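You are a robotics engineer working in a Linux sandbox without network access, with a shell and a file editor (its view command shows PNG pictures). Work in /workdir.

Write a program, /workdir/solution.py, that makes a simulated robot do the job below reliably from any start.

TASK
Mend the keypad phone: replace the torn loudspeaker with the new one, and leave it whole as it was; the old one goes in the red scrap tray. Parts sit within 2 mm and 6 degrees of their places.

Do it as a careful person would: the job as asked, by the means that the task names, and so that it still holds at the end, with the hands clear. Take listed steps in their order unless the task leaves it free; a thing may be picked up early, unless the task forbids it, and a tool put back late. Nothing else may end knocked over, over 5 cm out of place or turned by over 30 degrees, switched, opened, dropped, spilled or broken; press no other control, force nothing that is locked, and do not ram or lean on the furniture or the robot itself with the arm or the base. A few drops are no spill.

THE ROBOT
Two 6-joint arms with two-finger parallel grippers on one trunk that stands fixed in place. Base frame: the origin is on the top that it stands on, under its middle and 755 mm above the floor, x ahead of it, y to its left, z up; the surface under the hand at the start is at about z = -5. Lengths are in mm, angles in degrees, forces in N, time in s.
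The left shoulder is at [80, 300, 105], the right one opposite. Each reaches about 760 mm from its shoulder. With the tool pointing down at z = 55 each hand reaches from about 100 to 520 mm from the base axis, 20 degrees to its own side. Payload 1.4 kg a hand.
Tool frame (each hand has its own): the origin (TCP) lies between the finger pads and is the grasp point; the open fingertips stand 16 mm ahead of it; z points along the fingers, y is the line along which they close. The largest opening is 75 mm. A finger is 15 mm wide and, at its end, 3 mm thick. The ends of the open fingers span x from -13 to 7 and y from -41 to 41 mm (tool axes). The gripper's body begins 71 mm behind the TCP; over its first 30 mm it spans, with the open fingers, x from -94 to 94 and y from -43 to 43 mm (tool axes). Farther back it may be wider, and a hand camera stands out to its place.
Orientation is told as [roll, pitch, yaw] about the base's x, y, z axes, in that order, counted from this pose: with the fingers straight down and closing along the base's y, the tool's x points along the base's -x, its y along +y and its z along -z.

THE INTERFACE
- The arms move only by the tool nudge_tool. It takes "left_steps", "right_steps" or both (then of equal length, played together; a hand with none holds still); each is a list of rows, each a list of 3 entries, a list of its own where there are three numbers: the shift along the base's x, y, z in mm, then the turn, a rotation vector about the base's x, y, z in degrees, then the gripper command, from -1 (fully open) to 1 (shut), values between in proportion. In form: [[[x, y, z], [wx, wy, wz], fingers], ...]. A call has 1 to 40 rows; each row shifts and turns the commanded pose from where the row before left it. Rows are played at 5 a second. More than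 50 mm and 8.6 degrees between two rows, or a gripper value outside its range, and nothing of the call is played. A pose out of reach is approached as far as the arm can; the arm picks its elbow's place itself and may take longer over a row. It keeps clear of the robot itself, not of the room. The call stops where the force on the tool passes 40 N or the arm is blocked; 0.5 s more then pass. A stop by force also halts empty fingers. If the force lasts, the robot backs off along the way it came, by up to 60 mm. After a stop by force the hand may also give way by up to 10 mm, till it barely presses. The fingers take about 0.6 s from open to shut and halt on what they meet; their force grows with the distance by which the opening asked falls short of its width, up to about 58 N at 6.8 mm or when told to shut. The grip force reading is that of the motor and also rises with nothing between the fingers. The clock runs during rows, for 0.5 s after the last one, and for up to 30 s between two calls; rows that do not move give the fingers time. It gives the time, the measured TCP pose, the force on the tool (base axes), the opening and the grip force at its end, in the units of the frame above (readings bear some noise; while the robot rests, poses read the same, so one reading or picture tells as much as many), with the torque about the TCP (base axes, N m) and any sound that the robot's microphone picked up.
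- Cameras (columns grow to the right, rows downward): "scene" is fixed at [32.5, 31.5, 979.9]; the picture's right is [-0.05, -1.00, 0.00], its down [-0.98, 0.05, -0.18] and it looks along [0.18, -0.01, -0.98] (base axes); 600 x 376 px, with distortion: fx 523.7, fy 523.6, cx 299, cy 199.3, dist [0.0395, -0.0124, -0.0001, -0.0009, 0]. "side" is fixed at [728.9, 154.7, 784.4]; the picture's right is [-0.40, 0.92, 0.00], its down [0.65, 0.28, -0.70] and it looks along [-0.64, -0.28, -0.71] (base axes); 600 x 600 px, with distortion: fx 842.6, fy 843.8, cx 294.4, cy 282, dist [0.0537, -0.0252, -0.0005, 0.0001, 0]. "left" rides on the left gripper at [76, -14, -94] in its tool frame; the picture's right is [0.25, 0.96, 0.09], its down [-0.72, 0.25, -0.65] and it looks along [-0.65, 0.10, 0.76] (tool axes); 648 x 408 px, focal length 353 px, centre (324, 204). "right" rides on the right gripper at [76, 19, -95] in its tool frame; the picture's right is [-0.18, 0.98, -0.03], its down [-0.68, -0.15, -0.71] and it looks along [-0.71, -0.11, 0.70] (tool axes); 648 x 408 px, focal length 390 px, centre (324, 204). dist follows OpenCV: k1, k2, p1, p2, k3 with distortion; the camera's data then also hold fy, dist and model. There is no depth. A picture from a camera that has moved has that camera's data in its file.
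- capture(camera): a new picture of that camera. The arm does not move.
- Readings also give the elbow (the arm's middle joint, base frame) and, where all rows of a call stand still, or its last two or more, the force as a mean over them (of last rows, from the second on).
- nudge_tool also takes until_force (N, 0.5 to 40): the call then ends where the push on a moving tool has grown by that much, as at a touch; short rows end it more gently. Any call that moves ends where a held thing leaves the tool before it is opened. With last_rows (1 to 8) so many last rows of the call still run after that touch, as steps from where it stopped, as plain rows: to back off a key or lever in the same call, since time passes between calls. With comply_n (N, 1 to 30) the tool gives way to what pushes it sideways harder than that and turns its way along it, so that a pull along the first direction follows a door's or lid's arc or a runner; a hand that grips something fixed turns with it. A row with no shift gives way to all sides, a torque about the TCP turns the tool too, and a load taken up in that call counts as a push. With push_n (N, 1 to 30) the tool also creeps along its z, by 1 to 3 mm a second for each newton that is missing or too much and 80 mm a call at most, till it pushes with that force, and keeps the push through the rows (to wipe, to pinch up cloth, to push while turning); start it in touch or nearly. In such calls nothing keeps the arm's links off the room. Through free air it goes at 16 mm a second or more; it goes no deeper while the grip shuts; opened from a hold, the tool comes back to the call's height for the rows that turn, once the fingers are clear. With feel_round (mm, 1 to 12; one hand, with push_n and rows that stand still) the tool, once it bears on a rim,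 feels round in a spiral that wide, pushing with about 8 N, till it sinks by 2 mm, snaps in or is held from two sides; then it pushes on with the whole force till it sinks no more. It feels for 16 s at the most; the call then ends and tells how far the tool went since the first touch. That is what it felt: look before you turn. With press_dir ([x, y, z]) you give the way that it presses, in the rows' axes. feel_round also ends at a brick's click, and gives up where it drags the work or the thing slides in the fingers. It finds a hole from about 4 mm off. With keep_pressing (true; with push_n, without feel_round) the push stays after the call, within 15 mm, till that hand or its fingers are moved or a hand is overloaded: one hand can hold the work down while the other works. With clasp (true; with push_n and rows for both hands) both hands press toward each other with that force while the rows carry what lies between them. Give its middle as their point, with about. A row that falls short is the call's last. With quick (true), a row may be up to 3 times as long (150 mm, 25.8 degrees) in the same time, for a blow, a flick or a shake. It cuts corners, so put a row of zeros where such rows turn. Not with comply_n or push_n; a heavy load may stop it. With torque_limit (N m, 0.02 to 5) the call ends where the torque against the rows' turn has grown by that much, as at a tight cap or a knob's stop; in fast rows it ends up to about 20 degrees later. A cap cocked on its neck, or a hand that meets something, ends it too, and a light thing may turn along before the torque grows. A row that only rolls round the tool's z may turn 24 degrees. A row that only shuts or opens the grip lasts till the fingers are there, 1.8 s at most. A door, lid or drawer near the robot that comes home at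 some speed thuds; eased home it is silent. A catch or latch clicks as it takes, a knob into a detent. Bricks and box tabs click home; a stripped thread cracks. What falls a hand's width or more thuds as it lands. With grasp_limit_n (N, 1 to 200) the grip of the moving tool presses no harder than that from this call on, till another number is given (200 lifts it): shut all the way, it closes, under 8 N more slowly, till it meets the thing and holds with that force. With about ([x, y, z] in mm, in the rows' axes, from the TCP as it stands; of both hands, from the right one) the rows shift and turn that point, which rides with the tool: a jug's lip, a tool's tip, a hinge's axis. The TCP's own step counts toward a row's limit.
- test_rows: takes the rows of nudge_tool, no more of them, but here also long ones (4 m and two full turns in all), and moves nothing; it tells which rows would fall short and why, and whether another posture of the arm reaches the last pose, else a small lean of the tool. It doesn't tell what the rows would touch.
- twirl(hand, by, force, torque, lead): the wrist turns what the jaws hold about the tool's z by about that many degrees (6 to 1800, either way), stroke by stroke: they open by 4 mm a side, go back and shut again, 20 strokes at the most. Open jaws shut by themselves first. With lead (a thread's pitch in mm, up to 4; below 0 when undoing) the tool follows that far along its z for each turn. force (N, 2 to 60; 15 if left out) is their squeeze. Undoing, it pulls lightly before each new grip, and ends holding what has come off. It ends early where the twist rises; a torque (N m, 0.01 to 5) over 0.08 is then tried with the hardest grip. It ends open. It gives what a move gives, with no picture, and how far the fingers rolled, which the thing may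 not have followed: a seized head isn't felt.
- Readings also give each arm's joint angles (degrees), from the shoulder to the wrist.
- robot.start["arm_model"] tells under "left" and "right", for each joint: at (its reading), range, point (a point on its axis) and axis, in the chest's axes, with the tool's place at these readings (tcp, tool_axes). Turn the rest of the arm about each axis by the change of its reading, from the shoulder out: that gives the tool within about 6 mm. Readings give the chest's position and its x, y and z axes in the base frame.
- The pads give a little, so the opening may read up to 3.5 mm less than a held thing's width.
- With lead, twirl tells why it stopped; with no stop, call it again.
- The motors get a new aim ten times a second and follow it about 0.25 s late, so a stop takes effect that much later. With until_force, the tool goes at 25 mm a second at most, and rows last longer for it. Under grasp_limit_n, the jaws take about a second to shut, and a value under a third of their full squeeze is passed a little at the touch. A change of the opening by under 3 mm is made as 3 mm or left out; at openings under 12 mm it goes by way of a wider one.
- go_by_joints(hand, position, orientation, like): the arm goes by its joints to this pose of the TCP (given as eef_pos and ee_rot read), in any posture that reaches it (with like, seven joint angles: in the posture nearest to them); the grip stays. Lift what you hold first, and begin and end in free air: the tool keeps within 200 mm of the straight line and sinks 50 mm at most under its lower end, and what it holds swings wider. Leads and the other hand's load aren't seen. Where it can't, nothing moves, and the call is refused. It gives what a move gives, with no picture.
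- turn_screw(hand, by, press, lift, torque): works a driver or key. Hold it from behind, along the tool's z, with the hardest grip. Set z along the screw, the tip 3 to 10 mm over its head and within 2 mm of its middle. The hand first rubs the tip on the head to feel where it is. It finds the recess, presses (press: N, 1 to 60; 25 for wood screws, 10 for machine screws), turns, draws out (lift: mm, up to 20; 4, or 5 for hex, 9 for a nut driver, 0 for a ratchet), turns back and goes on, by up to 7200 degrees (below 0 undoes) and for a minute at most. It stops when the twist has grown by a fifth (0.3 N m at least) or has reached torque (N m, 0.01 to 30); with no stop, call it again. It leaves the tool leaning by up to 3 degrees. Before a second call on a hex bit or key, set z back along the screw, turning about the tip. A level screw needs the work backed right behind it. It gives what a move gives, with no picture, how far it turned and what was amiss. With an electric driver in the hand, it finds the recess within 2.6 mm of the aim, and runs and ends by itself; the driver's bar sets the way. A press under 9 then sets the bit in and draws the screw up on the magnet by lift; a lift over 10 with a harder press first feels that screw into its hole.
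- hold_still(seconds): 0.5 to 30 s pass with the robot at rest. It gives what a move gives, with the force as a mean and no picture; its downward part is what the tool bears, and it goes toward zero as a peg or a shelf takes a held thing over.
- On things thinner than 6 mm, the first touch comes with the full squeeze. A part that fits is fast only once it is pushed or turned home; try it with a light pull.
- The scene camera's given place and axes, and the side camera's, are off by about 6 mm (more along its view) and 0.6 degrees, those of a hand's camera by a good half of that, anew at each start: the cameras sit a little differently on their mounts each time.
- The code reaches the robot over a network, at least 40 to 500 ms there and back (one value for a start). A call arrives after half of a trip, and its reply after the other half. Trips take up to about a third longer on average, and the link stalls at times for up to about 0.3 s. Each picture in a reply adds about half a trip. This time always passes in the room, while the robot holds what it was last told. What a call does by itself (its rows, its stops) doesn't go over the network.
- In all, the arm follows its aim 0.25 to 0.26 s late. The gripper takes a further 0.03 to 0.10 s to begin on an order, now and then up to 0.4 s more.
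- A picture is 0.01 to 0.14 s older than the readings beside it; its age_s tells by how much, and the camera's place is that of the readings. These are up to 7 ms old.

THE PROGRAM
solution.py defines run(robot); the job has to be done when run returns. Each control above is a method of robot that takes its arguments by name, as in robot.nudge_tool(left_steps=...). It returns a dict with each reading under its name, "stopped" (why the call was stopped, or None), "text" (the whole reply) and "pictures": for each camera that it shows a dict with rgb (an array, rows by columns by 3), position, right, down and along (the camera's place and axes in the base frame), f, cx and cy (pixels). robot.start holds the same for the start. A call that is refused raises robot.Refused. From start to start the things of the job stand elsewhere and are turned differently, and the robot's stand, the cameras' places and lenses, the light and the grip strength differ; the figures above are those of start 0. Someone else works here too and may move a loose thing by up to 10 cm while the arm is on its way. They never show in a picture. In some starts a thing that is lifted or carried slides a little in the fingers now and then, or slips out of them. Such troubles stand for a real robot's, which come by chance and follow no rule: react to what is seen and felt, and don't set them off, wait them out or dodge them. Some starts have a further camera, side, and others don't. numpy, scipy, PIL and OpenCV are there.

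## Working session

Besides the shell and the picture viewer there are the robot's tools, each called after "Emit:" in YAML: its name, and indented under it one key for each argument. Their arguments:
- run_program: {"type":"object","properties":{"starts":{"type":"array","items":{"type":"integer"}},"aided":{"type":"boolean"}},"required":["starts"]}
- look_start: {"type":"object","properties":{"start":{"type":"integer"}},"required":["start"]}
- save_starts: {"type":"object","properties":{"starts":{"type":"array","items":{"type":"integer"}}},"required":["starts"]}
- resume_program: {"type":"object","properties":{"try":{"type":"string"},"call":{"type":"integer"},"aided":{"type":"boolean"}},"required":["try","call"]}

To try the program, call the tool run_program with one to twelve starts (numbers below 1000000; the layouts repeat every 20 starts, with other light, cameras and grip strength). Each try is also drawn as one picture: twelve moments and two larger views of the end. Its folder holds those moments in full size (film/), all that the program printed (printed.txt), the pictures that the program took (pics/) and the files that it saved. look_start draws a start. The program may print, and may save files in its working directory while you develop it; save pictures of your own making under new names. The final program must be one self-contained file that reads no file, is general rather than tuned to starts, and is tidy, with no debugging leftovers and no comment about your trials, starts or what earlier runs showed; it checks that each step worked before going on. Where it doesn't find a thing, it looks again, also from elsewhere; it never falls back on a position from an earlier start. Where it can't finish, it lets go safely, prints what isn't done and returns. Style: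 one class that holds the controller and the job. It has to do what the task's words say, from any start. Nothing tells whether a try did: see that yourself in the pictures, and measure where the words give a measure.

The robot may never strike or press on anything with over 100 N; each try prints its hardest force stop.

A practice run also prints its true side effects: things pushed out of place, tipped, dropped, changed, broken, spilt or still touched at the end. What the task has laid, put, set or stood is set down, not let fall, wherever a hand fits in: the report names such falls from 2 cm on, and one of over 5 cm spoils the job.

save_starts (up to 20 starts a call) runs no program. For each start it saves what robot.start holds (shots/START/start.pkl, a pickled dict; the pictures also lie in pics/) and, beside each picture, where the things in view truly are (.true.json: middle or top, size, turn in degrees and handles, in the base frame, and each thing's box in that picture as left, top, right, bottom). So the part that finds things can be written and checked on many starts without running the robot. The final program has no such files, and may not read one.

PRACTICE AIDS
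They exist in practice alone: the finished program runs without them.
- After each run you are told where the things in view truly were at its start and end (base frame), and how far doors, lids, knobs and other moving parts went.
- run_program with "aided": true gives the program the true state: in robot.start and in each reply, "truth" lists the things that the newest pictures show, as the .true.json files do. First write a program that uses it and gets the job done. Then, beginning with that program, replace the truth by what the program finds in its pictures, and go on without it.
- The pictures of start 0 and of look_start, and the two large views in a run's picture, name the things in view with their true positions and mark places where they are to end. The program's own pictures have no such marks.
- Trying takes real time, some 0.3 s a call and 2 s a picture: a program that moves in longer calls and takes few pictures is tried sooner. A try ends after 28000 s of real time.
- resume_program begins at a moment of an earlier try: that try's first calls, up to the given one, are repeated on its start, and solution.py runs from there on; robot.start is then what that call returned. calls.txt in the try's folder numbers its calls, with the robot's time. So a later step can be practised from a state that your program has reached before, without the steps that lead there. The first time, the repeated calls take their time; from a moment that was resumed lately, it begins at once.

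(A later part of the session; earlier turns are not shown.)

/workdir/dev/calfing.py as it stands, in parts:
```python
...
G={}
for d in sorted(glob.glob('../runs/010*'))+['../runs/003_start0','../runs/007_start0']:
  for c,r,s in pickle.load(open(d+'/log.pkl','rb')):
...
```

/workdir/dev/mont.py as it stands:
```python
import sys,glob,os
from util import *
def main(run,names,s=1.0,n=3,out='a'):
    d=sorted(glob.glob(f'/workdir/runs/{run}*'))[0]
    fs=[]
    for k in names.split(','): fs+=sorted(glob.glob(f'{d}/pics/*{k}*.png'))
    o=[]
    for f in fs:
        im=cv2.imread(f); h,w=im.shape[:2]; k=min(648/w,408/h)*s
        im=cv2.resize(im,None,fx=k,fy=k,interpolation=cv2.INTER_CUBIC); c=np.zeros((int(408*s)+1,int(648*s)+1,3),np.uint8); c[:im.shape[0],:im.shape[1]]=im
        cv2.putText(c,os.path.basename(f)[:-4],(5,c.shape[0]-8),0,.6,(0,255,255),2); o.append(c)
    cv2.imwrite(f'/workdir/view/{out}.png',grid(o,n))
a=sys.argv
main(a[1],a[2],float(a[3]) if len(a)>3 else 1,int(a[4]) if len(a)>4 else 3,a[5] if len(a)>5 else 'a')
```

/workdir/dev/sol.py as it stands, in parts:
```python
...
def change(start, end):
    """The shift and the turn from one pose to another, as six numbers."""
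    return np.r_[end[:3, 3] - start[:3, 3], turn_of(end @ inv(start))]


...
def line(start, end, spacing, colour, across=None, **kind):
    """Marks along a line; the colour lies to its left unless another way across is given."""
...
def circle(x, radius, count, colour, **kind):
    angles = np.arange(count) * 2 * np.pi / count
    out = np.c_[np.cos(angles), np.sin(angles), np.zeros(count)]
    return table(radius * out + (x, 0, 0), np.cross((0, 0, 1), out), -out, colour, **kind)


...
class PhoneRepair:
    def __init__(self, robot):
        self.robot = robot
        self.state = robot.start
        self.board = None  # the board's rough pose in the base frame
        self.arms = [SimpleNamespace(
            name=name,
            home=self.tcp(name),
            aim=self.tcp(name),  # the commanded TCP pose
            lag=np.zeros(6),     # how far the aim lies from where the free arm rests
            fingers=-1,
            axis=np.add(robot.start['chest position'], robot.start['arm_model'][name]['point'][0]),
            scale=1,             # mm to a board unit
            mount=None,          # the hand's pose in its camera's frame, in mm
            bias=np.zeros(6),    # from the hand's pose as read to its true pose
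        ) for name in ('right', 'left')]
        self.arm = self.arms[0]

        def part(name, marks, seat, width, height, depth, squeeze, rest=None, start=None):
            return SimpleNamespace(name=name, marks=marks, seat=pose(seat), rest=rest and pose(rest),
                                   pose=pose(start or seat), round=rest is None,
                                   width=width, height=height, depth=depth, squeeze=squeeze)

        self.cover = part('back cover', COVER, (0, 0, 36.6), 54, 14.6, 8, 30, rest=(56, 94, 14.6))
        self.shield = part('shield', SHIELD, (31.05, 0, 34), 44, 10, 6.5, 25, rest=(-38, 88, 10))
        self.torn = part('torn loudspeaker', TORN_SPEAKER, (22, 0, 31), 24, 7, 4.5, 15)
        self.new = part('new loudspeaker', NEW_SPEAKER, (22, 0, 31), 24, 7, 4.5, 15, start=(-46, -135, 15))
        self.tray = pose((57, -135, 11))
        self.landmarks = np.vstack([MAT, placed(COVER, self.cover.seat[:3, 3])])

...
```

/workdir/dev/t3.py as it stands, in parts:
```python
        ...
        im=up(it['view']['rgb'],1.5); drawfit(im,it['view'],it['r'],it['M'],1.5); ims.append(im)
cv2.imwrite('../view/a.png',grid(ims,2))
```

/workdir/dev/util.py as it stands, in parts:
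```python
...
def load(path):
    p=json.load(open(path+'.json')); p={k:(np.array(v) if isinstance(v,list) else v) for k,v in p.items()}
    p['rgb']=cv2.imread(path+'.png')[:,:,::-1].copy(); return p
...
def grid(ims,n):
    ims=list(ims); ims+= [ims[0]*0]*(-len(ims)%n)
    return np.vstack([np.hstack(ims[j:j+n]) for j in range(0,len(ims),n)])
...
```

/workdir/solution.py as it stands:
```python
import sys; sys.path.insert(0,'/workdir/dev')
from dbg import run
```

Emit:
run_program:
  starts: [0,15]
  aided: true

```text
start 0: the program ran to its end; ended at 95 s after 99 calls; force stops 0; side effects: none; picture: runs/011_start0/film.png
truly, at the start (base frame, mm): new loudspeaker middle [205.0, -163.0, 11.0], turned -94.0 degrees; phone body middle [257.0, -40.0, 21.0], turned -94.0 degrees; back cover middle [257.0, -40.0, 28.0], turned -94.0 degrees; red scrap tray top [301.0, -170.0, 5.0], turned -94.0 degrees; parcel scale tare button middle [475.0, -275.0, 14.0], slid to -0.0 (shut 0.0, open 2.0); bare phone case middle [332.0, 355.0, 1.0], turned -90.0 degrees; empty yellow-topped sleeve middle [316.0, 244.0, -4.0]; sponge middle [256.0, -308.0, 11.0]; scrap tray middle [301.0, -170.0, 12.0], turned -94.0 degrees; sealer time dial middle [421.0, 482.0, 29.0], turned to -45.0 degrees (shut -45.0, open 45.0); parcel scale middle [575.0, -295.0, 4.0], turned -134.0 degrees; bare phone case middle [308.0, 465.0, 1.0], turned -96.0 degrees; curing lamp start key middle [518.0, -89.0, 58.0], slid to -0.0 (shut 0.0, open 2.0); sealer arm middle [579.0, 470.0, 147.0], turned to -20.0 degrees (shut -20.0, open 0.0); heat sealer middle [583.0, 382.0, 52.0], turned -94.0 degrees; print key middle [563.0, 93.0, 78.0], slid to -0.0 (shut 0.0, open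 2.0)
truly, at the end (base frame, mm): new loudspeaker middle [205.0, -163.0, 11.0], turned -94.0 degrees; phone body middle [315.0, 45.0, 8.0], turned -94.0 degrees; back cover middle [315.0, 45.0, 15.0], turned -94.0 degrees; red scrap tray top [301.0, -170.0, 5.0], turned -94.0 degrees; parcel scale tare button middle [475.0, -275.0, 14.0], slid to -0.0 (shut 0.0, open 2.0); repair board middle [296.0, -43.0, 7.0], turned -94.0 degrees; scrap tray middle [301.0, -170.0, 12.0], turned -94.0 degrees; sponge middle [256.0, -308.0, 11.0]; parcel scale middle [575.0, -295.0, 4.0], turned -134.0 degrees; curing lamp start key middle [518.0, -89.0, 58.0], slid to -0.0 (shut 0.0, open 2.0); curing lamp drawer middle [550.0, -59.0, 8.0], slid to 0.0 (shut 0.0, open 175.0); curing lamp middle [585.0, -62.0, 26.0], turned -94.0 degrees; empty yellow-topped sleeve middle [316.0, 244.0, -4.0]; curing lamp plug middle [747.0, -143.0, 85.0], turned -94.0 degrees; print key middle [563.0, 93.0, 78.0], slid to -0.0 (shut 0.0, open 2.0); label printer middle [584.0, 119.0, 36.0], turned -94.0 degrees
truly, parts that move: parcel scale tare button slides from 0 (shut) to 2 (open) mm: -0 at the start, -0 to -0 on the way, -0 at the end; sealer time dial turns from -45 (shut) to 45 (open) degrees: -45 at the start, -45 to -45 on the way, -45 at the end; curing lamp start key slides from 0 (shut) to 2 (open) mm: -0 at the start, -0 to -0 on the way, -0 at the end; sealer arm turns from -20 (shut) to 0 (open) degrees: -20 at the start, -20 to -20 on the way, -20 at the end; print key slides from 0 (shut) to 2 (open) mm: -0 at the start, -0 to -0 on the way, -0 at the end; label printer lid turns from 0 (shut) to 105 (open) degrees: -0 at the start, -0 to -0 on the way, -0 at the end; curing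 lamp drawer slides from 0 (shut) to 175 (open) mm: 0 at the start, 0 to 0 on the way, 0 at the end
  File "/workdir/dev/sol.py", line 375, in travel
    self.move(goal, within)
    ~~~~~~~~~^^^^^^^^^^^^^^
  File "/workdir/dev/sol.py", line 350, in move
    raise Trouble(f'the {arm.name} arm is blocked or out of reach')
sol.Trouble: the left arm is blocked or out of reach 
calls 99 looks 28 sim 95.2 real 111 clicks 0

start 15: the program ran to its end; ended at 398 s after 457 calls; force stops 0; side effects: none; picture: runs/011_start15/film.png
truly, at the start (base frame, mm): new loudspeaker middle [198.0, -115.0, 13.0], turned -91.0 degrees; phone body middle [247.0, 21.0, 23.0], turned -91.0 degrees; back cover middle [247.0, 21.0, 32.0], turned -91.0 degrees; red scrap tray top [302.0, -117.0, 5.0], turned -91.0 degrees; parcel scale tare button middle [496.0, -231.0, 14.0], slid to -0.0 (shut 0.0, open 2.0); print key middle [521.0, 189.0, 78.0], slid to -0.0 (shut 0.0, open 2.0); sponge middle [267.0, -247.0, 12.0]; empty yellow-topped sleeve middle [256.0, 308.0, -3.0]; label printer middle [538.0, 218.0, 36.0], turned -87.0 degrees; label printer lid middle [587.0, 221.0, 82.0], turned to -0.0 degrees (shut 0.0, open 105.0); label roll middle [587.0, 221.0, 42.0], turned -87.0 degrees; scrap tray middle [302.0, -117.0, 12.0], turned -91.0 degrees; parcel scale middle [570.0, -160.0, 4.0], turned -79.0 degrees; bare phone case middle [203.0, 436.0, 1.0], turned -93.0 degrees; sealer arm middle [488.0, 566.0, 147.0], turned to -20.0 degrees (shut -20.0, open 0.0); heat sealer middle [503.0, 479.0, 53.0], turned -87.0 degrees
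truly, at the end (base frame, mm): new loudspeaker middle [269.0, 20.0, 30.0], turned -91.0 degrees; phone battery middle [220.0, 22.0, 30.0], turned -91.0 degrees; phone body middle [247.0, 21.0, 23.0], turned -91.0 degrees; speaker shield middle [278.0, 20.0, 32.0], turned -91.0 degrees; back cover middle [306.0, 116.0, 9.0], turned -91.0 degrees; torn loudspeaker middle [301.0, -113.0, 9.0], turned -90.0 degrees; red scrap tray top [302.0, -112.0, 5.0], turned -91.0 degrees; repair board middle [289.0, 20.0, 9.0], turned -91.0 degrees; scrap tray middle [302.0, -112.0, 12.0], turned -91.0 degrees; parcel scale tare button middle [496.0, -231.0, 14.0], slid to -0.0 (shut 0.0, open 2.0); sponge middle [267.0, -247.0, 12.0]; parcel scale middle [570.0, -160.0, 4.0], turned -79.0 degrees; curing lamp drawer middle [526.0, 37.0, 9.0], slid to 0.0 (shut 0.0, open 175.0); curing lamp middle [562.0, 39.0, 26.0], turned -87.0 degrees; print key middle [521.0, 189.0, 78.0], slid to -0.0 (shut 0.0, open 2.0); empty yellow-topped sleeve middle [256.0, 308.0, -3.0]
truly, parts that move: parcel scale tare button slides from 0 (shut) to 2 (open) mm: -0 at the start, -0 to -0 on the way, -0 at the end; print key slides from 0 (shut) to 2 (open) mm: -0 at the start, -0 to -0 on the way, -0 at the end; label printer lid turns from 0 (shut) to 105 (open) degrees: -0 at the start, -0 to -0 on the way, -0 at the end; sealer arm turns from -20 (shut) to 0 (open) degrees: -20 at the start, -20 to -20 on the way, -20 at the end; curing lamp start key slides from 0 (shut) to 2 (open) mm: -0 at the start, -0 to -0 on the way, -0 at the end; curing lamp drawer slides from 0 (shut) to 175 (open) mm: 0 at the start, 0 to 0 on the way, 0 at the end
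  File "/workdir/dev/dbg.py", line 48, in g
    try: return f(s,*a,**k)
                ~^^^^^^^^^^
  File "/workdir/dev/sol.py", line 573, in transfer
    raise Trouble(f'the {part.name} does not go to its place')
sol.Trouble: the shield does not go to its place 
calls 457 looks 137 sim 397.7 real 467 clicks 0
```

```bash
cd /workdir && cat > dev/log.sh <<'EOF'
#!/bin/bash
# log.sh RUN from to
awk -v a=${2:-0} -v b=${3:-99999} '$1+0>=a && $1+0<=b && $1 ~ /^[0-9]+$/' /workdir/runs/$1/out.txt | tr -s ' ' | sed 's/\[ /[/g; s/loudspeaker//; s/back cover/cover/; s/-0\.0/0/g; s/\.0\b//g'
EOF
chmod +x dev/log.sh; dev/log.sh 011_start0 0 75
```

```text
 0 > find_board t=0
 1 scale 0.9485 [262.2 -40.8 0 0 0 -4.7]
 1 > calibrate t=0
 4 look r hits 278 hand [-23.8 -1 87.9 0.1 0.5 -2.7] dbias [6.6 2 3.3 0.2 0.3 -2.7] gap 74.9
 6 look r hits 343 hand [-38.2 27.5 62.6 0.3 -0.1 -0.2] dbias [-0.1 0.4 -0.7 -0.1 -0.1 0] gap 74.9
 8 look r hits 260 hand [-27.6 -17.4 58.4 -0.1 0.1 -0.2] dbias [-0.9 -0.2 0.2 0.1 0 0] gap 74.9
 11 look r hits 224 hand [-3.4 -3.2 50.2 -0.2 -0.2 0] dbias [-0.9 -1.7 -0.6 0.2 -0.2 -0.1] gap 0
 13 look r hits 206 hand [-0.4 -0.8 39.4 0.7 0.4 0.1] dbias [-1 -0.2 0.1 -0.1 0.1 0.1] gap 0
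 16 scale 0.9273 bias [5.5 -0.2 -1.3 0.2 0.2 -2.6] cam [-73.4 19.3 112.9]
 16 > withdraw t=19
 21 > calibrate t=25.1
 24 look l hits 422 hand [-32 -3.2 84.5 -0.4 -1.2 -2.8] dbias [-1.9 -4.3 0.6 -0.1 -1 -2.9] gap 74.9
 26 look l hits 395 hand [-42.7 26.6 59 0.7 0.1 -0.3] dbias [0.3 1.3 -0.5 0.3 -0.1 0] gap 74.9
 28 look l hits 359 hand [-21.9 -20.7 62.1 -0.2 -0.5 0] dbias [1 -1.3 0 -0.3 -0.1 0.1] gap 74.9
 31 look l hits 312 hand [2.7 1.3 48.5 -0.1 0.2 0] dbias [3.2 2.2 -1.1 0 0 -0.2] gap 0
 33 look l hits 293 hand [2.5 1.6 38.8 -0.4 -0.1 0] dbias [1.8 1.9 0.3 0.1 0 0.3] gap 0
 35 scale 0.9311 bias [6.1 0.2 -3.6 0.1 -1.1 -2.6] cam [-81.5 -16.6 111]
 35 > transfer cover t=43
 35 > find cover t=43
 37 look l hits 218 hand [0.5 -0.8 59.2 -0.3 -0.1 0.1] dbias [-0.2 -1.3 -0.4 -0.1 0.1 0.1] gap 74.9
 37 see cover 0.98 [-0.6 -0.2 37.5 -0.1 0.4 0.1] inhand [-1.1 0.6 -21.7 0.1 0.5 0]
 37 > pick cover t=43.8
 42 look l hits 202 hand [-2.3 -0.3 43.8 0.1 0.1 -0.1] dbias [-0.7 -0.5 0.4 0 -0.1 -0.2] gap 62.8
 42 see cover 1.00 [-0.1 -0.2 37 0.3 0.4 0.1] inhand [2.2 0.1 -6.8 0.2 0.3 0.2]
 45 look l hits 175 hand [-0.6 -0.1 28.1 0.1 -0.1 -0.1] dbias [-1.1 0.1 -0.3 0.1 0.1 -0.2] gap 62.8
 47 look l hits 168 hand [-0.5 0 28.1 0.2 0 0.1] dbias [0.2 -0.1 0 -0.1 0 0.1] gap 49.9
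 47 see cover 0.98 [-0.1 -0.2 36.9 0.1 0.4 0] inhand [0.5 -0.2 8.8 -0.1 0.4 0]
 50 !! None ['heard: pop'] F [-1.2, 0.4, -2.1] lag [1.2 0.6 5.1]
 50 > carry cover t=54.3
 53 look l hits 193 hand [0.5 -1.1 48 0.6 0.4 0.1] dbias [0.3 -0.8 -0.6 -0.1 -0.1 0] gap 49.9
 53 see cover 0.94 [1 -1.4 56.8 0.2 0.5 0] inhand [0.5 -0.2 8.8 -0.3 0.1 -0.1]
 56 look l hits 151 hand [56.8 94.4 48.8 0.7 0.1 0.4] dbias [2.5 -0.2 1.3 0.3 0.1 0.2] gap 49.9
 56 see cover 0.96 [57.2 94.1 57.6 0.4 0.2 0.3] inhand [0.4 -0.2 8.8 -0.3 0.1 -0.1]
 56 > lay cover t=59.1
 60 look l hits 129 hand [54.1 96.1 14.1 0.5 0.1 0.1] dbias [-1 0.9 0.6 -0.1 -0.1 -0.1] gap 49.9
 60 see cover 0.96 [54.6 95.8 22.9 0.1 0.3 0] inhand [0.5 -0.2 8.8 -0.3 0.2 -0.1]
 70 look l hits 127 hand [54.4 95.3 13.8 0.4 0 0] dbias [-0.4 0.9 1.3 -0.1 0.1 0] gap 49.9
 70 see cover 0.96 [54.9 95.1 22.7 0 0.3 -0.1] inhand [0.5 -0.2 8.8 -0.3 0.3 -0.1]
 72 look l hits 127 hand [54.4 95.3 13.9 0.4 0 0] dbias [-0.2 0 -0.1 0.1 0 0] gap 49.9
 72 see cover 0.96 [54.8 95 22.7 0 0.3 0] inhand [0.5 -0.2 8.8 -0.3 0.3 -0.1]
 74 look l hits 128 hand [54.4 95.3 13.8 0.4 0 0.1] dbias [-0.2 -0.5 0.4 -0.1 0 -0.1] gap 49.9
 74 see cover 0.96 [54.9 95 22.7 0 0.4 0] inhand [0.5 -0.2 8.8 -0.3 0.3 -0.1]
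```

View /workdir/runs/011_start0/film.png

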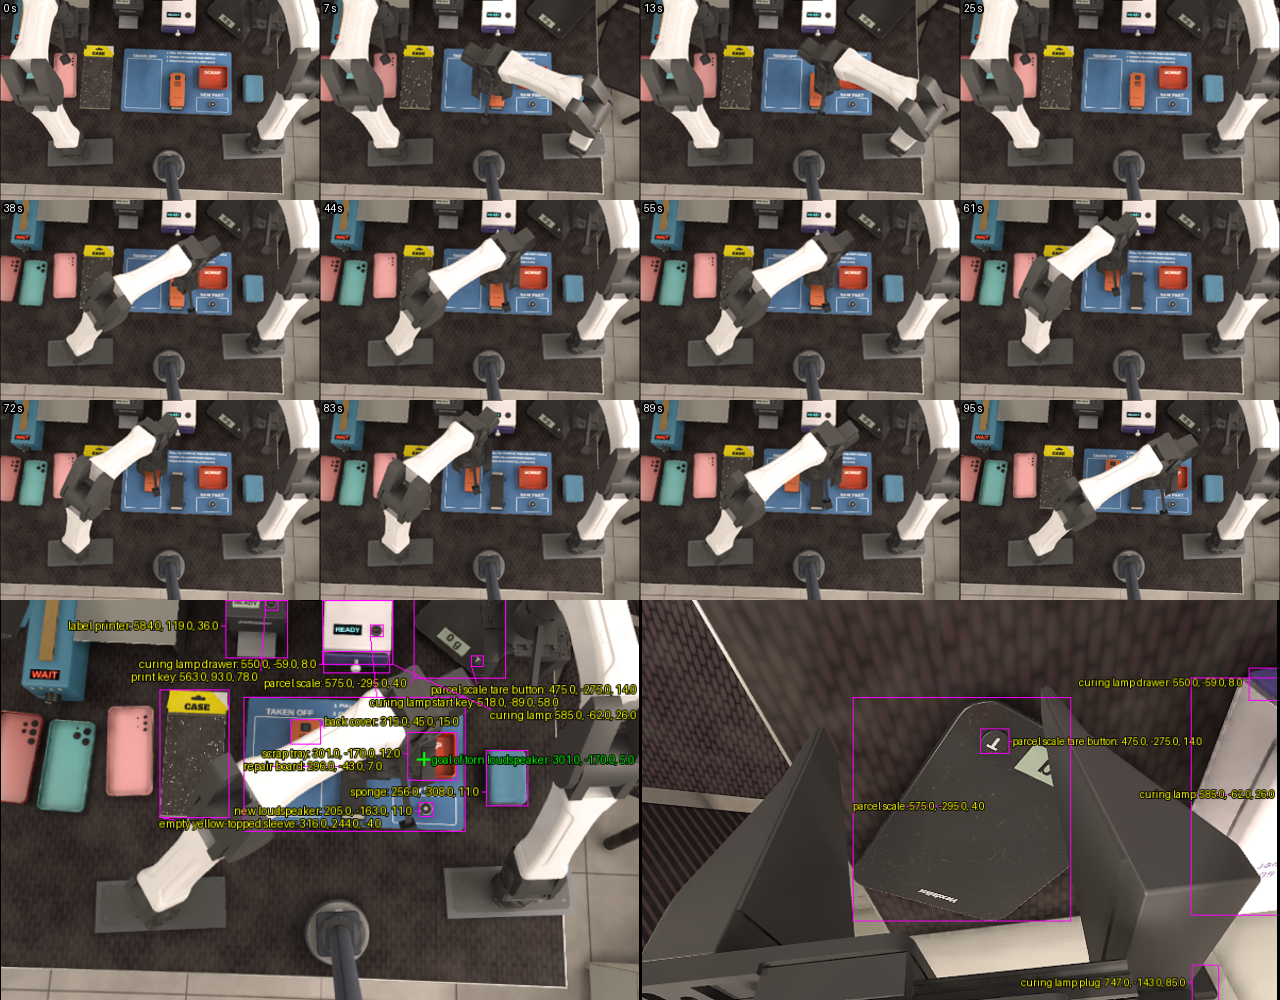

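```bash
cd /workdir && tail -n +3 runs/004_start0/solution.py; echo; tail -n +3 runs/005_start0/solution.py; for r in 004 005; do echo $r; grep -n -B7 -A3 pop runs/${r}_start0/printed.txt | cut -c1-170; done; dev/log.sh 011_start15 | grep -E '!!|> transfer'
```

```text
def run(robot):
    e=Ex(robot)
    c=np.array(e.T['back cover']['centre']); yaw=e.T['back cover']['yaw']+90
    h='right'
    e.go(h,c+[0,-90,90],[0,-25,90+yaw]); e.look(h)
    e.go(h,c+[0,-20,45],[0,-25,90+yaw]); e.look(h)
    e.go(h,c+[0,-80,35],[0,-25,90+yaw]); e.look(h)
    h='left'
    e.go(h,c+[0,0,90],[0,0,yaw])
    e.go(h,c+[0,0,40],[0,0,yaw]); e.look('right')
    e.go(h,c+[0,0,21],v=8); e.look('right')
    e.go(h,g=1,grasp_limit_n=30,wait=5); e.look(h,'right')
    for k in range(8):
        e.by(h,[0,0,3],wait=2); e.show('back cover','phone b')
    e.look('right')

def run(robot):
    e=Ex(robot)
    c=np.array(e.T['back cover']['centre']); yaw=e.T['back cover']['yaw']+90
    h='right'
    e.go(h,c+[0,-140,90],[0,-25,90+yaw])
    e.go(h,c+[0,-140,35],[0,-25,90+yaw])
    h='left'
    e.go(h,c+[0,0,90],[0,0,yaw])
    e.go(h,c+[0,0,40],[0,0,yaw]); e.look('right')
    e.go(h,c+[0,0,19],v=8); e.look('right')
    e.go(h,g=1,grasp_limit_n=30,wait=5); e.look(h,'right')
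    for k in range(8):
        e.by(h,[0,0,3],wait=2); print([e.T[n]['centre'] for n in ('back cover','phone body')])
    e.look('right')
    print('\n'*2000)
004
005
6- t 14.2 cmd [257. -40.  47.] at [255.4, -39.7, 47.4] [0.5, 0.2, -4.0] F [-1.6, 2.8, -0.9] gap 50.3 26.2 None []
7- t 15.6 cmd [257. -40.  50.] at [255.3, -39.5, 47.5] [0.6, 0.2, -4.0] F [-1.4, 2.0, 0.4] gap 50.3 25.8 None []
8-[[257.0, -40.0, 28.0], [257.0, -40.0, 21.0]]
9- t 16.8 cmd [257. -40.  53.] at [255.1, -39.2, 47.7] [0.6, 0.2, -4.0] F [-2.1, 3.0, -3.7] gap 50.3 24.9 None []
10-[[257.0, -40.0, 28.0], [257.0, -40.0, 21.0]]
11- t 17.9 cmd [257. -40.  56.] at [255.3, -38.9, 47.6] [0.7, 0.3, -3.9] F [-3.1, 4.3, -4.1] gap 50.3 26.0 None []
12-[[257.0, -40.0, 28.0], [257.0, -40.0, 21.0]]
13: t 19.1 cmd [257. -40.  59.] at [256.7, -41.9, 55.9] [0.2, -0.1, -4.0] F [0.6, 0.6, -0.1] gap 50.3 25.7 None ['heard: pop']
14-[[259.0, -43.0, 37.0], [257.0, -40.0, 21.0]]
15- t 20.3 cmd [257. -40.  62.] at [256.4, -40.1, 57.6] [0.5, 0.1, -3.9] F [1.1, -0.2, -2.3] gap 50.3 25.5 None []
16-[[258.0, -41.0, 38.0], [257.0, -40.0, 21.0]]
 30 > transfer cover t=41.3
 50 !! None ['heard: pop'] F [-0.4, -0.6, -1] lag [-0.1 0.5 3.2]
 69 > transfer shield t=73.9
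 90 !! None ['heard: pop'] F [1.3, -1.4, -0.8] lag [-0.4 0.9 3.3]
 109 > transfer torn  t=108
 147 > transfer new  t=147.6
 184 > transfer shield t=181.1
```

```bash
cd /workdir && grep -v name runs/004_start0/printed.txt | tail -10 | cut -c1-150; grep name runs/004_start0/printed.txt | tail -2; python3 dev/mont.py 005 012_right,023_right 1.4 2 a; python3 dev/mont.py 003 032_right,034_right 1.4 2 b; python3 - <<'EOF'
import cv2,numpy as np,pickle
cv2.imwrite('/workdir/view/a.png',np.vstack([cv2.imread(f'/workdir/view/{k}.png') for k in 'ab']))
np.set_printoptions(precision=1,suppress=True)
for r,R in (('011_start0',range(44,53)),('011_start15',list(range(44,53))+list(range(85,92)))):
  for m in pickle.load(open(f'/workdir/runs/{r}/dbg.pkl','rb'))['moves']:
    if m['n'] in R: print(m['n'],m['by'][-2],m['aim'][:3,3]-m['tcp'][:3,3],m['hand'][:3,3],m['F'],m['M'],m['gap'],m['gf'])
EOF
```

```text
 t 12.2 cmd [257. -40.  49.] at [266.3, -7.2, 117.3] [2.8, 0.3, -3.5] F [2.0, 3.7, 0.7] gap 74.5 0.1 None []
 t 16.9 cmd [257. -40.  49.] at [263.0, -23.4, 113.8] [0.0, 0.0, -3.7] F [-0.9, -0.3, 0.1] gap 0.0 44.5 None []
 t 18.3 cmd [257. -40.  52.] at [262.7, -23.4, 115.5] [0.0, 0.0, -3.7] F [-1.0, 1.7, -1.5] gap 0.0 44.5 None []
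 t 19.5 cmd [257. -40.  55.] at [263.1, -23.4, 118.7] [-0.1, -0.1, -3.6] F [-1.2, 1.3, -0.4] gap 0.0 44.4 None []
 t 20.6 cmd [257. -40.  58.] at [263.0, -24.2, 123.2] [-0.2, -0.2, -3.6] F [-1.1, 1.6, -1.0] gap 0.0 44.7 None []
 t 21.8 cmd [257. -40.  61.] at [263.3, -24.2, 126.2] [-0.2, -0.2, -3.6] F [-1.1, 2.1, -1.2] gap 0.0 44.3 None []
 t 23.1 cmd [257. -40.  64.] at [263.7, -24.7, 130.8] [-0.4, -0.3, -3.6] F [0.3, 1.6, -0.2] gap 0.0 44.6 None []
 t 24.2 cmd [257. -40.  67.] at [263.8, -24.0, 133.7] [-0.3, -0.3, -3.6] F [-1.5, 2.6, -1.6] gap 0.0 44.4 None []
 t 25.4 cmd [257. -40.  70.] at [264.3, -24.8, 135.6] [-0.3, -0.2, -3.6] F [-1.5, 2.4, -0.7] gap 0.0 44.7 None []
 t 26.6 cmd [257. -40.  73.] at [263.9, -24.5, 137.8] [-0.3, -0.2, -3.6] F [-1.4, 2.3, -1.9] gap 0.0 44.7 None []
    {'name': 'phone body', 'centre': [257.0, -40.0, 21.0], 'size': [50.0, 116.0, 14.0], 'yaw': -94.0, 'tilt': 0, 'foot_top_z': [14.0, 28.0]}
    {'name': 'back cover', 'centre': [257.0, -40.0, 28.0], 'size': [50.0, 116.0, 14.0], 'yaw': -94.0, 'tilt': 0, 'foot_top_z': [21.0, 35.0]}
44 pick [ 1.1  0.6 -0.9] [ 0.5 -0.2 28.4] [1.6, -2.6, 1.2] [0.08, 0.02, 0.02] 62.8 0.0
46 pick [ 1.3  0.4 -0.9] [-0.8  0.1 28.1] [-1.4, 0.5, -0.8] [0.07, 0.0, 0.02] 49.9 28.7
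48 transfer [1.8 0.  2.9] [-1.2  0.4 28.3] [-3.4, 3.0, -2.0] [-0.18, -0.2, 0.04] 49.9 28.4
49 transfer [1.9 0.  6.8] [-1.3  0.5 28.4] [-3.7, 4.6, -4.5] [-0.6, -0.09, 0.12] 49.9 29.3
50 transfer [1.2 0.6 5.1] [-0.5 -0.1 34.5] [-1.2, 0.4, -2.1] [-0.05, 0.02, 0.01] 49.9 28.7
51 rise_to [0.6 0.8 3.5] [-0.6 -0.6 44.3] [-2.2, 2.9, -3.4] [-0.05, 0.0, 0.0] 49.9 28.6
52 rise_to [-0.1  1.1  3.5] [ 0.2 -0.3 48.6] [-2.0, 1.2, -2.2] [-0.09, 0.01, 0.01] 49.9 28.4
44 pick [ 1.5 -0.7 -0.3] [ 0.1 -0.  29.1] [-1.9, 1.3, -0.6] [-0.02, -0.03, 0.03] 66.0 0.1
46 pick [ 1.4 -1.  -0.2] [ 0.2 -0.1 30.4] [-1.3, 0.6, -0.2] [0.05, 0.04, 0.02] 54.0 29.8
48 transfer [ 1.6 -1.6  3.4] [-0.1  0.7 30.8] [-3.0, 3.3, -4.4] [-0.15, 0.01, 0.04] 54.0 29.8
49 transfer [ 1.7 -1.9  7.1] [-0.2  1.  31.1] [-5.4, 5.8, -8.2] [-0.2, 0.01, 0.01] 54.0 29.7
50 transfer [-0.1  0.5  3.2] [ 1.7 -1.4 39. ] [-0.4, -0.6, -1.0] [-0.03, -0.04, 0.0] 54.0 30.0
51 rise_to [ 1.4 -0.4  2.8] [ 1.8 -1.6 45.5] [-0.7, 1.2, -1.4] [-0.03, -0.02, -0.01] 54.0 30.2
52 rise_to [ 0.5 -0.5  3.2] [ 2.6 -1.2 48.2] [4.7, -5.7, 0.2] [0.0, 0.09, 0.06] 54.0 30.3
85 pick [ 0.5  0.6 -1.4] [30.3 -0.1 29.8] [-0.2, -1.2, 0.7] [-0.02, -0.02, 0.01] 44.0 21.6
87 transfer [1.5 0.6 2. ] [29.8  0.1 30.7] [1.5, -0.3, -2.2] [0.0, 0.06, -0.1] 44.0 21.8
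88 transfer [ 0.9 -0.3  5.9] [30.4  1.  30.8] [-4.1, 3.1, -5.5] [-0.04, 0.12, -0.02] 44.0 21.7
89 transfer [ 0.6 -0.2  9.5] [30.5  1.  31.2] [-3.1, 3.8, -5.7] [-0.25, 0.0, 0.02] 44.0 21.8
90 transfer [-0.4  0.9  3.3] [31.6 -0.1 41.3] [1.3, -1.4, -0.8] [-0.03, -0.01, 0.01] 44.0 22.0
91 rise_to [-0.3 -0.9  2. ] [32.3  0.4 41.1] [-1.9, 1.1, 0.0] [0.01, 0.01, 0.09] 44.0 21.8
```

View /workdir/view/a.png

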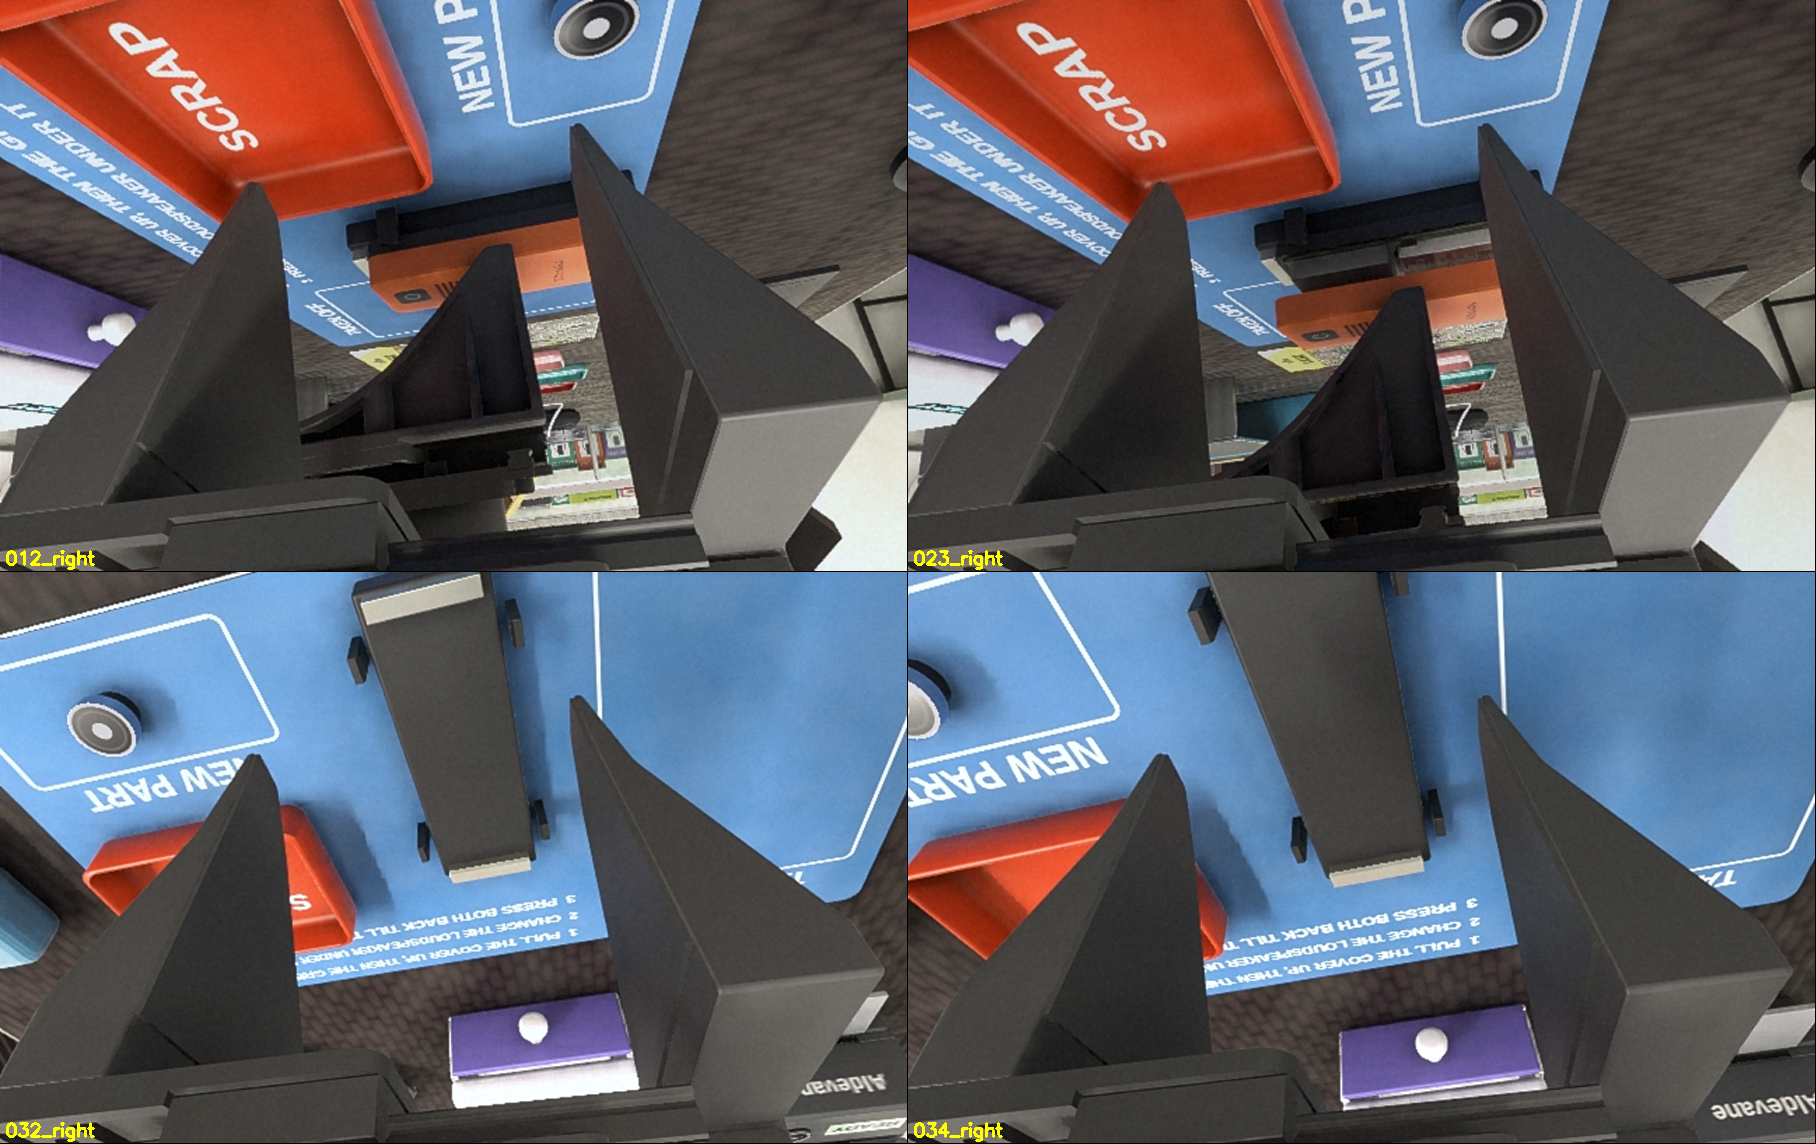

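```bash
cd /workdir/dev && cat > t5.py <<'EOF'
from util import *; from kin import Kin; from sol import *
import glob,sys
ims=[]
for d in sorted(glob.glob('../runs/'+sys.argv[1]+'*')):
    L=pickle.load(open(d+'/dbg.pkl','rb'))
    for h in ('left','right'):
        K=Kin(L['arm_model'][h],np.array(L['chest'])); DQ=[];TA=[]
        for m in L['moves']:
            if m['arm']!=h: continue
            J=K.fk(np.array(m['q'])[[0,1,3,4,5,6]])[2]
            DQ.append(np.linalg.solve(J,change(m['tcp'],m['aim']))); TA.append(-J.T@np.r_[np.array(m['F'])*180/np.pi/1000,m['M']])
        DQ,TA=np.array(DQ),np.array(TA)
        if len(DQ)<40: continue
        for j in range(6):
            im=np.full((300,300,3),255,np.uint8); sx=2; sy=[4,4,4,2,1,.5][j]
            for k in range(-4,5): cv2.line(im,(150+int(k*37.5),0),(150+int(k*37.5),300),(200,200,200) if k else (0,0,0)); cv2.line(im,(0,150+int(k*37.5)),(300,150+int(k*37.5)),(200,200,200) if k else (0,0,0))
            for a,b in zip(DQ[:,j],TA[:,j]): cv2.circle(im,(int(150+a/sx*150),int(150-b/sy*150)),1,(200,0,0),-1)
            cv2.putText(im,f'{d[-7:]} {h} j{j+1} +-{sx}deg +-{sy}Nm',(3,12),0,.4,(0,0,200)); ims.append(im)
cv2.imwrite('../view/a.png',grid(ims,6))
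EOF
python3 t5.py 011; ./log.sh 011_start15 165 245 | grep -v '> '|cut -c1-130
```

```text
 165 look r hits 183 hand [-46.6 -136.1 44.3 -0.4 0.2 0.4] dbias [0.4 -0.1 -0.6 -0.1 0 -0.3] gap 23.5
 165 see new  0.88 [-46.1 -136 51.1 0 0.4 0] inhand [0.5 0.1 6.8 0.4 0.2 -0.4]
 168 look r hits 191 hand [21.5 -1 44.5 -0.6 -0.4 0.4] dbias [-0.6 -0.6 -0.1 -0.2 -0.1 0.3] gap 23.5
 168 see new  0.92 [21.9 -0.9 51.3 -0.1 -0.1 0] inhand [0.5 0.1 6.8 0.5 0.3 -0.4]
 173 look r hits 184 hand [21.6 0.5 31.7 -0.5 -0.1 0.5] dbias [0.5 -0.2 -0.3 0 0 -0.1] gap 23.5
 173 see new  0.97 [22.1 0.6 38.4 0 0.1 0] inhand [0.5 0.1 6.7 0.4 0.2 -0.5]
 176 look r hits 181 hand [21.1 -0.1 28.9 -0.4 -0.2 0.4] dbias [-0.6 0 -0.4 0 0 0.1] gap 23.5
 176 see new  0.96 [21.7 0 35.6 0 -0.1 0] inhand [0.6 0 6.7 0.4 0.2 -0.4]
 178 look r hits 180 hand [21.1 0 26.9 -0.3 -0.3 0.4] dbias [0.2 0.1 0.6 0 0 0] gap 23.5
 178 see new  0.96 [21.7 0 33.6 0.1 -0.2 0] inhand [0.6 0 6.7 0.4 0.1 -0.4]
 180 look r hits 179 hand [21 -0.3 24.4 -0.3 -0.3 0.4] dbias [-0.6 0.1 0.5 0 0.1 0] gap 23.5
 180 see new  0.96 [21.5 -0.2 31 0.1 -0.1 0] inhand [0.6 0 6.7 0.4 0.2 -0.4]
 184 look r hits 186 hand [21.2 0.6 54.6 0.1 -0.4 0.2] dbias [0.9 0.1 -0.5 0.1 -0.1 0] gap 74.5
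 184 see new  1.00 [21.6 -0.3 30.7 0.1 0 0] inhand [0.3 -0.9 -23.9 -0.1 0.4 -0.2]
 189 look l hits 263 hand [-36.5 89.6 51 -0.2 0.1 0.2] dbias [0.6 0.9 0.2 0 0 0.3] gap 75
 189 see shield 0.92 [-37.7 88.1 10.7 -0.7 2.6 0.3] inhand [-1.1 -1.3 -40.3 -0.5 2.4 0.1]
 194 look l hits 243 hand [-38.7 87.9 16.4 0.2 0.3 -0.1] dbias [-0.6 -0.5 -0.1 -0.1 0 -0.2] gap 56.2
 194 see shield 0.88 [-37.5 88.1 10.2 -0.9 1.2 0.1] inhand [1.2 0.2 -6.2 -1.1 0.9 0.2]
 197 look l hits 220 hand [-37.2 88.9 4.2 0 0 -0.1] dbias [0.1 0.3 0.4 0.1 -0.1 0] gap 56.2
 199 look l hits 181 hand [-37.9 90 2.4 0 0.1 0.1] dbias [0.2 -0.2 -0.5 0 0 -0.1] gap 44
 199 see shield 0.80 [-37 89.9 9.6 -0.6 0.5 0.3] inhand [0.9 -0.1 7.2 -0.6 0.5 0.2]
 205 look l hits 246 hand [-37.4 89.6 46 0.1 0.2 0.4] dbias [0.1 -0.6 -0.2 -0.1 0.1 0.1] gap 44
 205 see shield 0.78 [-36.3 89.5 53.1 -0.4 0.3 0.5] inhand [1 -0.1 7.1 -0.5 0.1 0.1]
 207 look l hits 186 hand [30.3 0.5 45.4 0.1 0.1 0.3] dbias [0 -0.1 -0.6 -0.1 0.1 0.2] gap 44
 207 see shield 0.77 [31.3 0.4 52.4 -0.3 0.1 0.4] inhand [1.1 -0.1 7 -0.4 0 0.2]
 210 look l hits 178 hand [28.4 0.5 34.6 0.5 0.2 -0.1] dbias [-0.7 0.6 -0.4 0.2 0.1 0] gap 44
 210 see shield 0.78 [29.5 0.3 41.6 0 0.3 0.1] inhand [1.1 -0.1 7 -0.5 0.1 0.1]
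 212 look l hits 177 hand [30 0.5 32.6 0.8 -0.2 -0.3] dbias [-0.1 0 0.4 0 0.1 0.1] gap 44
 212 see shield 0.78 [31 0.3 39.6 0.3 -0.2 -0.1] inhand [1.1 -0.1 7 -0.5 0.1 0.1]
 214 look l hits 174 hand [30.1 0.3 30.2 0.7 -0.3 -0.3] dbias [0.4 -0.2 -0.1 -0.1 -0.1 -0.1] gap 44
 214 see shield 0.78 [31.1 0.2 37.2 0.2 -0.2 -0.1] inhand [1.1 -0.1 7 -0.5 0.1 0.1]
 216 look l hits 169 hand [30.3 0.1 28.2 0.7 -0.3 -0.3] dbias [-0.7 -0.1 0.3 0.1 0 0] gap 44
 216 see shield 0.84 [31.4 -0.1 35.1 0.4 -0.1 -0.1] inhand [1.1 -0.1 6.9 -0.4 0.2 0.1]
 218 look l hits 166 hand [30.2 0 28.1 0.6 -0.3 -0.3] dbias [0.3 0.4 0 0 0.1 0] gap 44
 218 see shield 0.86 [31.3 -0.2 35 0.1 -0.1 -0.1] inhand [1.1 -0.1 6.9 -0.5 0.2 0.2]
 220 look l hits 170 hand [30 -0.3 28.1 0.5 -0.2 -0.3] dbias [-0.1 -0.2 0.3 -0.1 0 0] gap 44
 220 see shield 0.86 [31 -0.5 35 0 -0.1 -0.1] inhand [1.1 -0.1 7 -0.5 0.2 0.1]
 222 look l hits 169 hand [29.9 -0.3 28 0.5 -0.2 -0.3] dbias [0.3 0.2 0.1 0.1 0 0.1] gap 44
 222 see shield 0.86 [30.9 -0.5 34.9 0 -0.2 -0.1] inhand [1.1 -0.1 7 -0.5 0 0.1]
 224 look l hits 169 hand [29.8 -0.3 28 0.1 -0.6 -0.3] dbias [0.2 0.2 0.5 0 0 -0.1] gap 44
 224 see shield 0.86 [30.8 -0.4 35 -0.4 -0.4 -0.2] inhand [1.1 -0.1 6.9 -0.4 0.2 0.1]
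 230 look l hits 197 hand [29.2 -0.8 54.6 0.1 -0.3 -0.2] dbias [-0.5 -1.2 -1.3 0 -0.2 -0.2] gap 75
 230 see shield 0.83 [29.6 -0.4 37.9 -3.7 -0.1 0.3] inhand [0.3 0.4 -16.7 -3.8 0.2 0.5]
 235 look l hits 181 hand [28.6 -0.2 45.7 0.2 0.4 0.4] dbias [-0.4 0 0.2 0.1 0 0] gap 56
 235 see shield 0.86 [30 -0.4 37.2 -2.8 0.5 0.4] inhand [1.4 -0.2 -8.5 -3 0.2 0]
```

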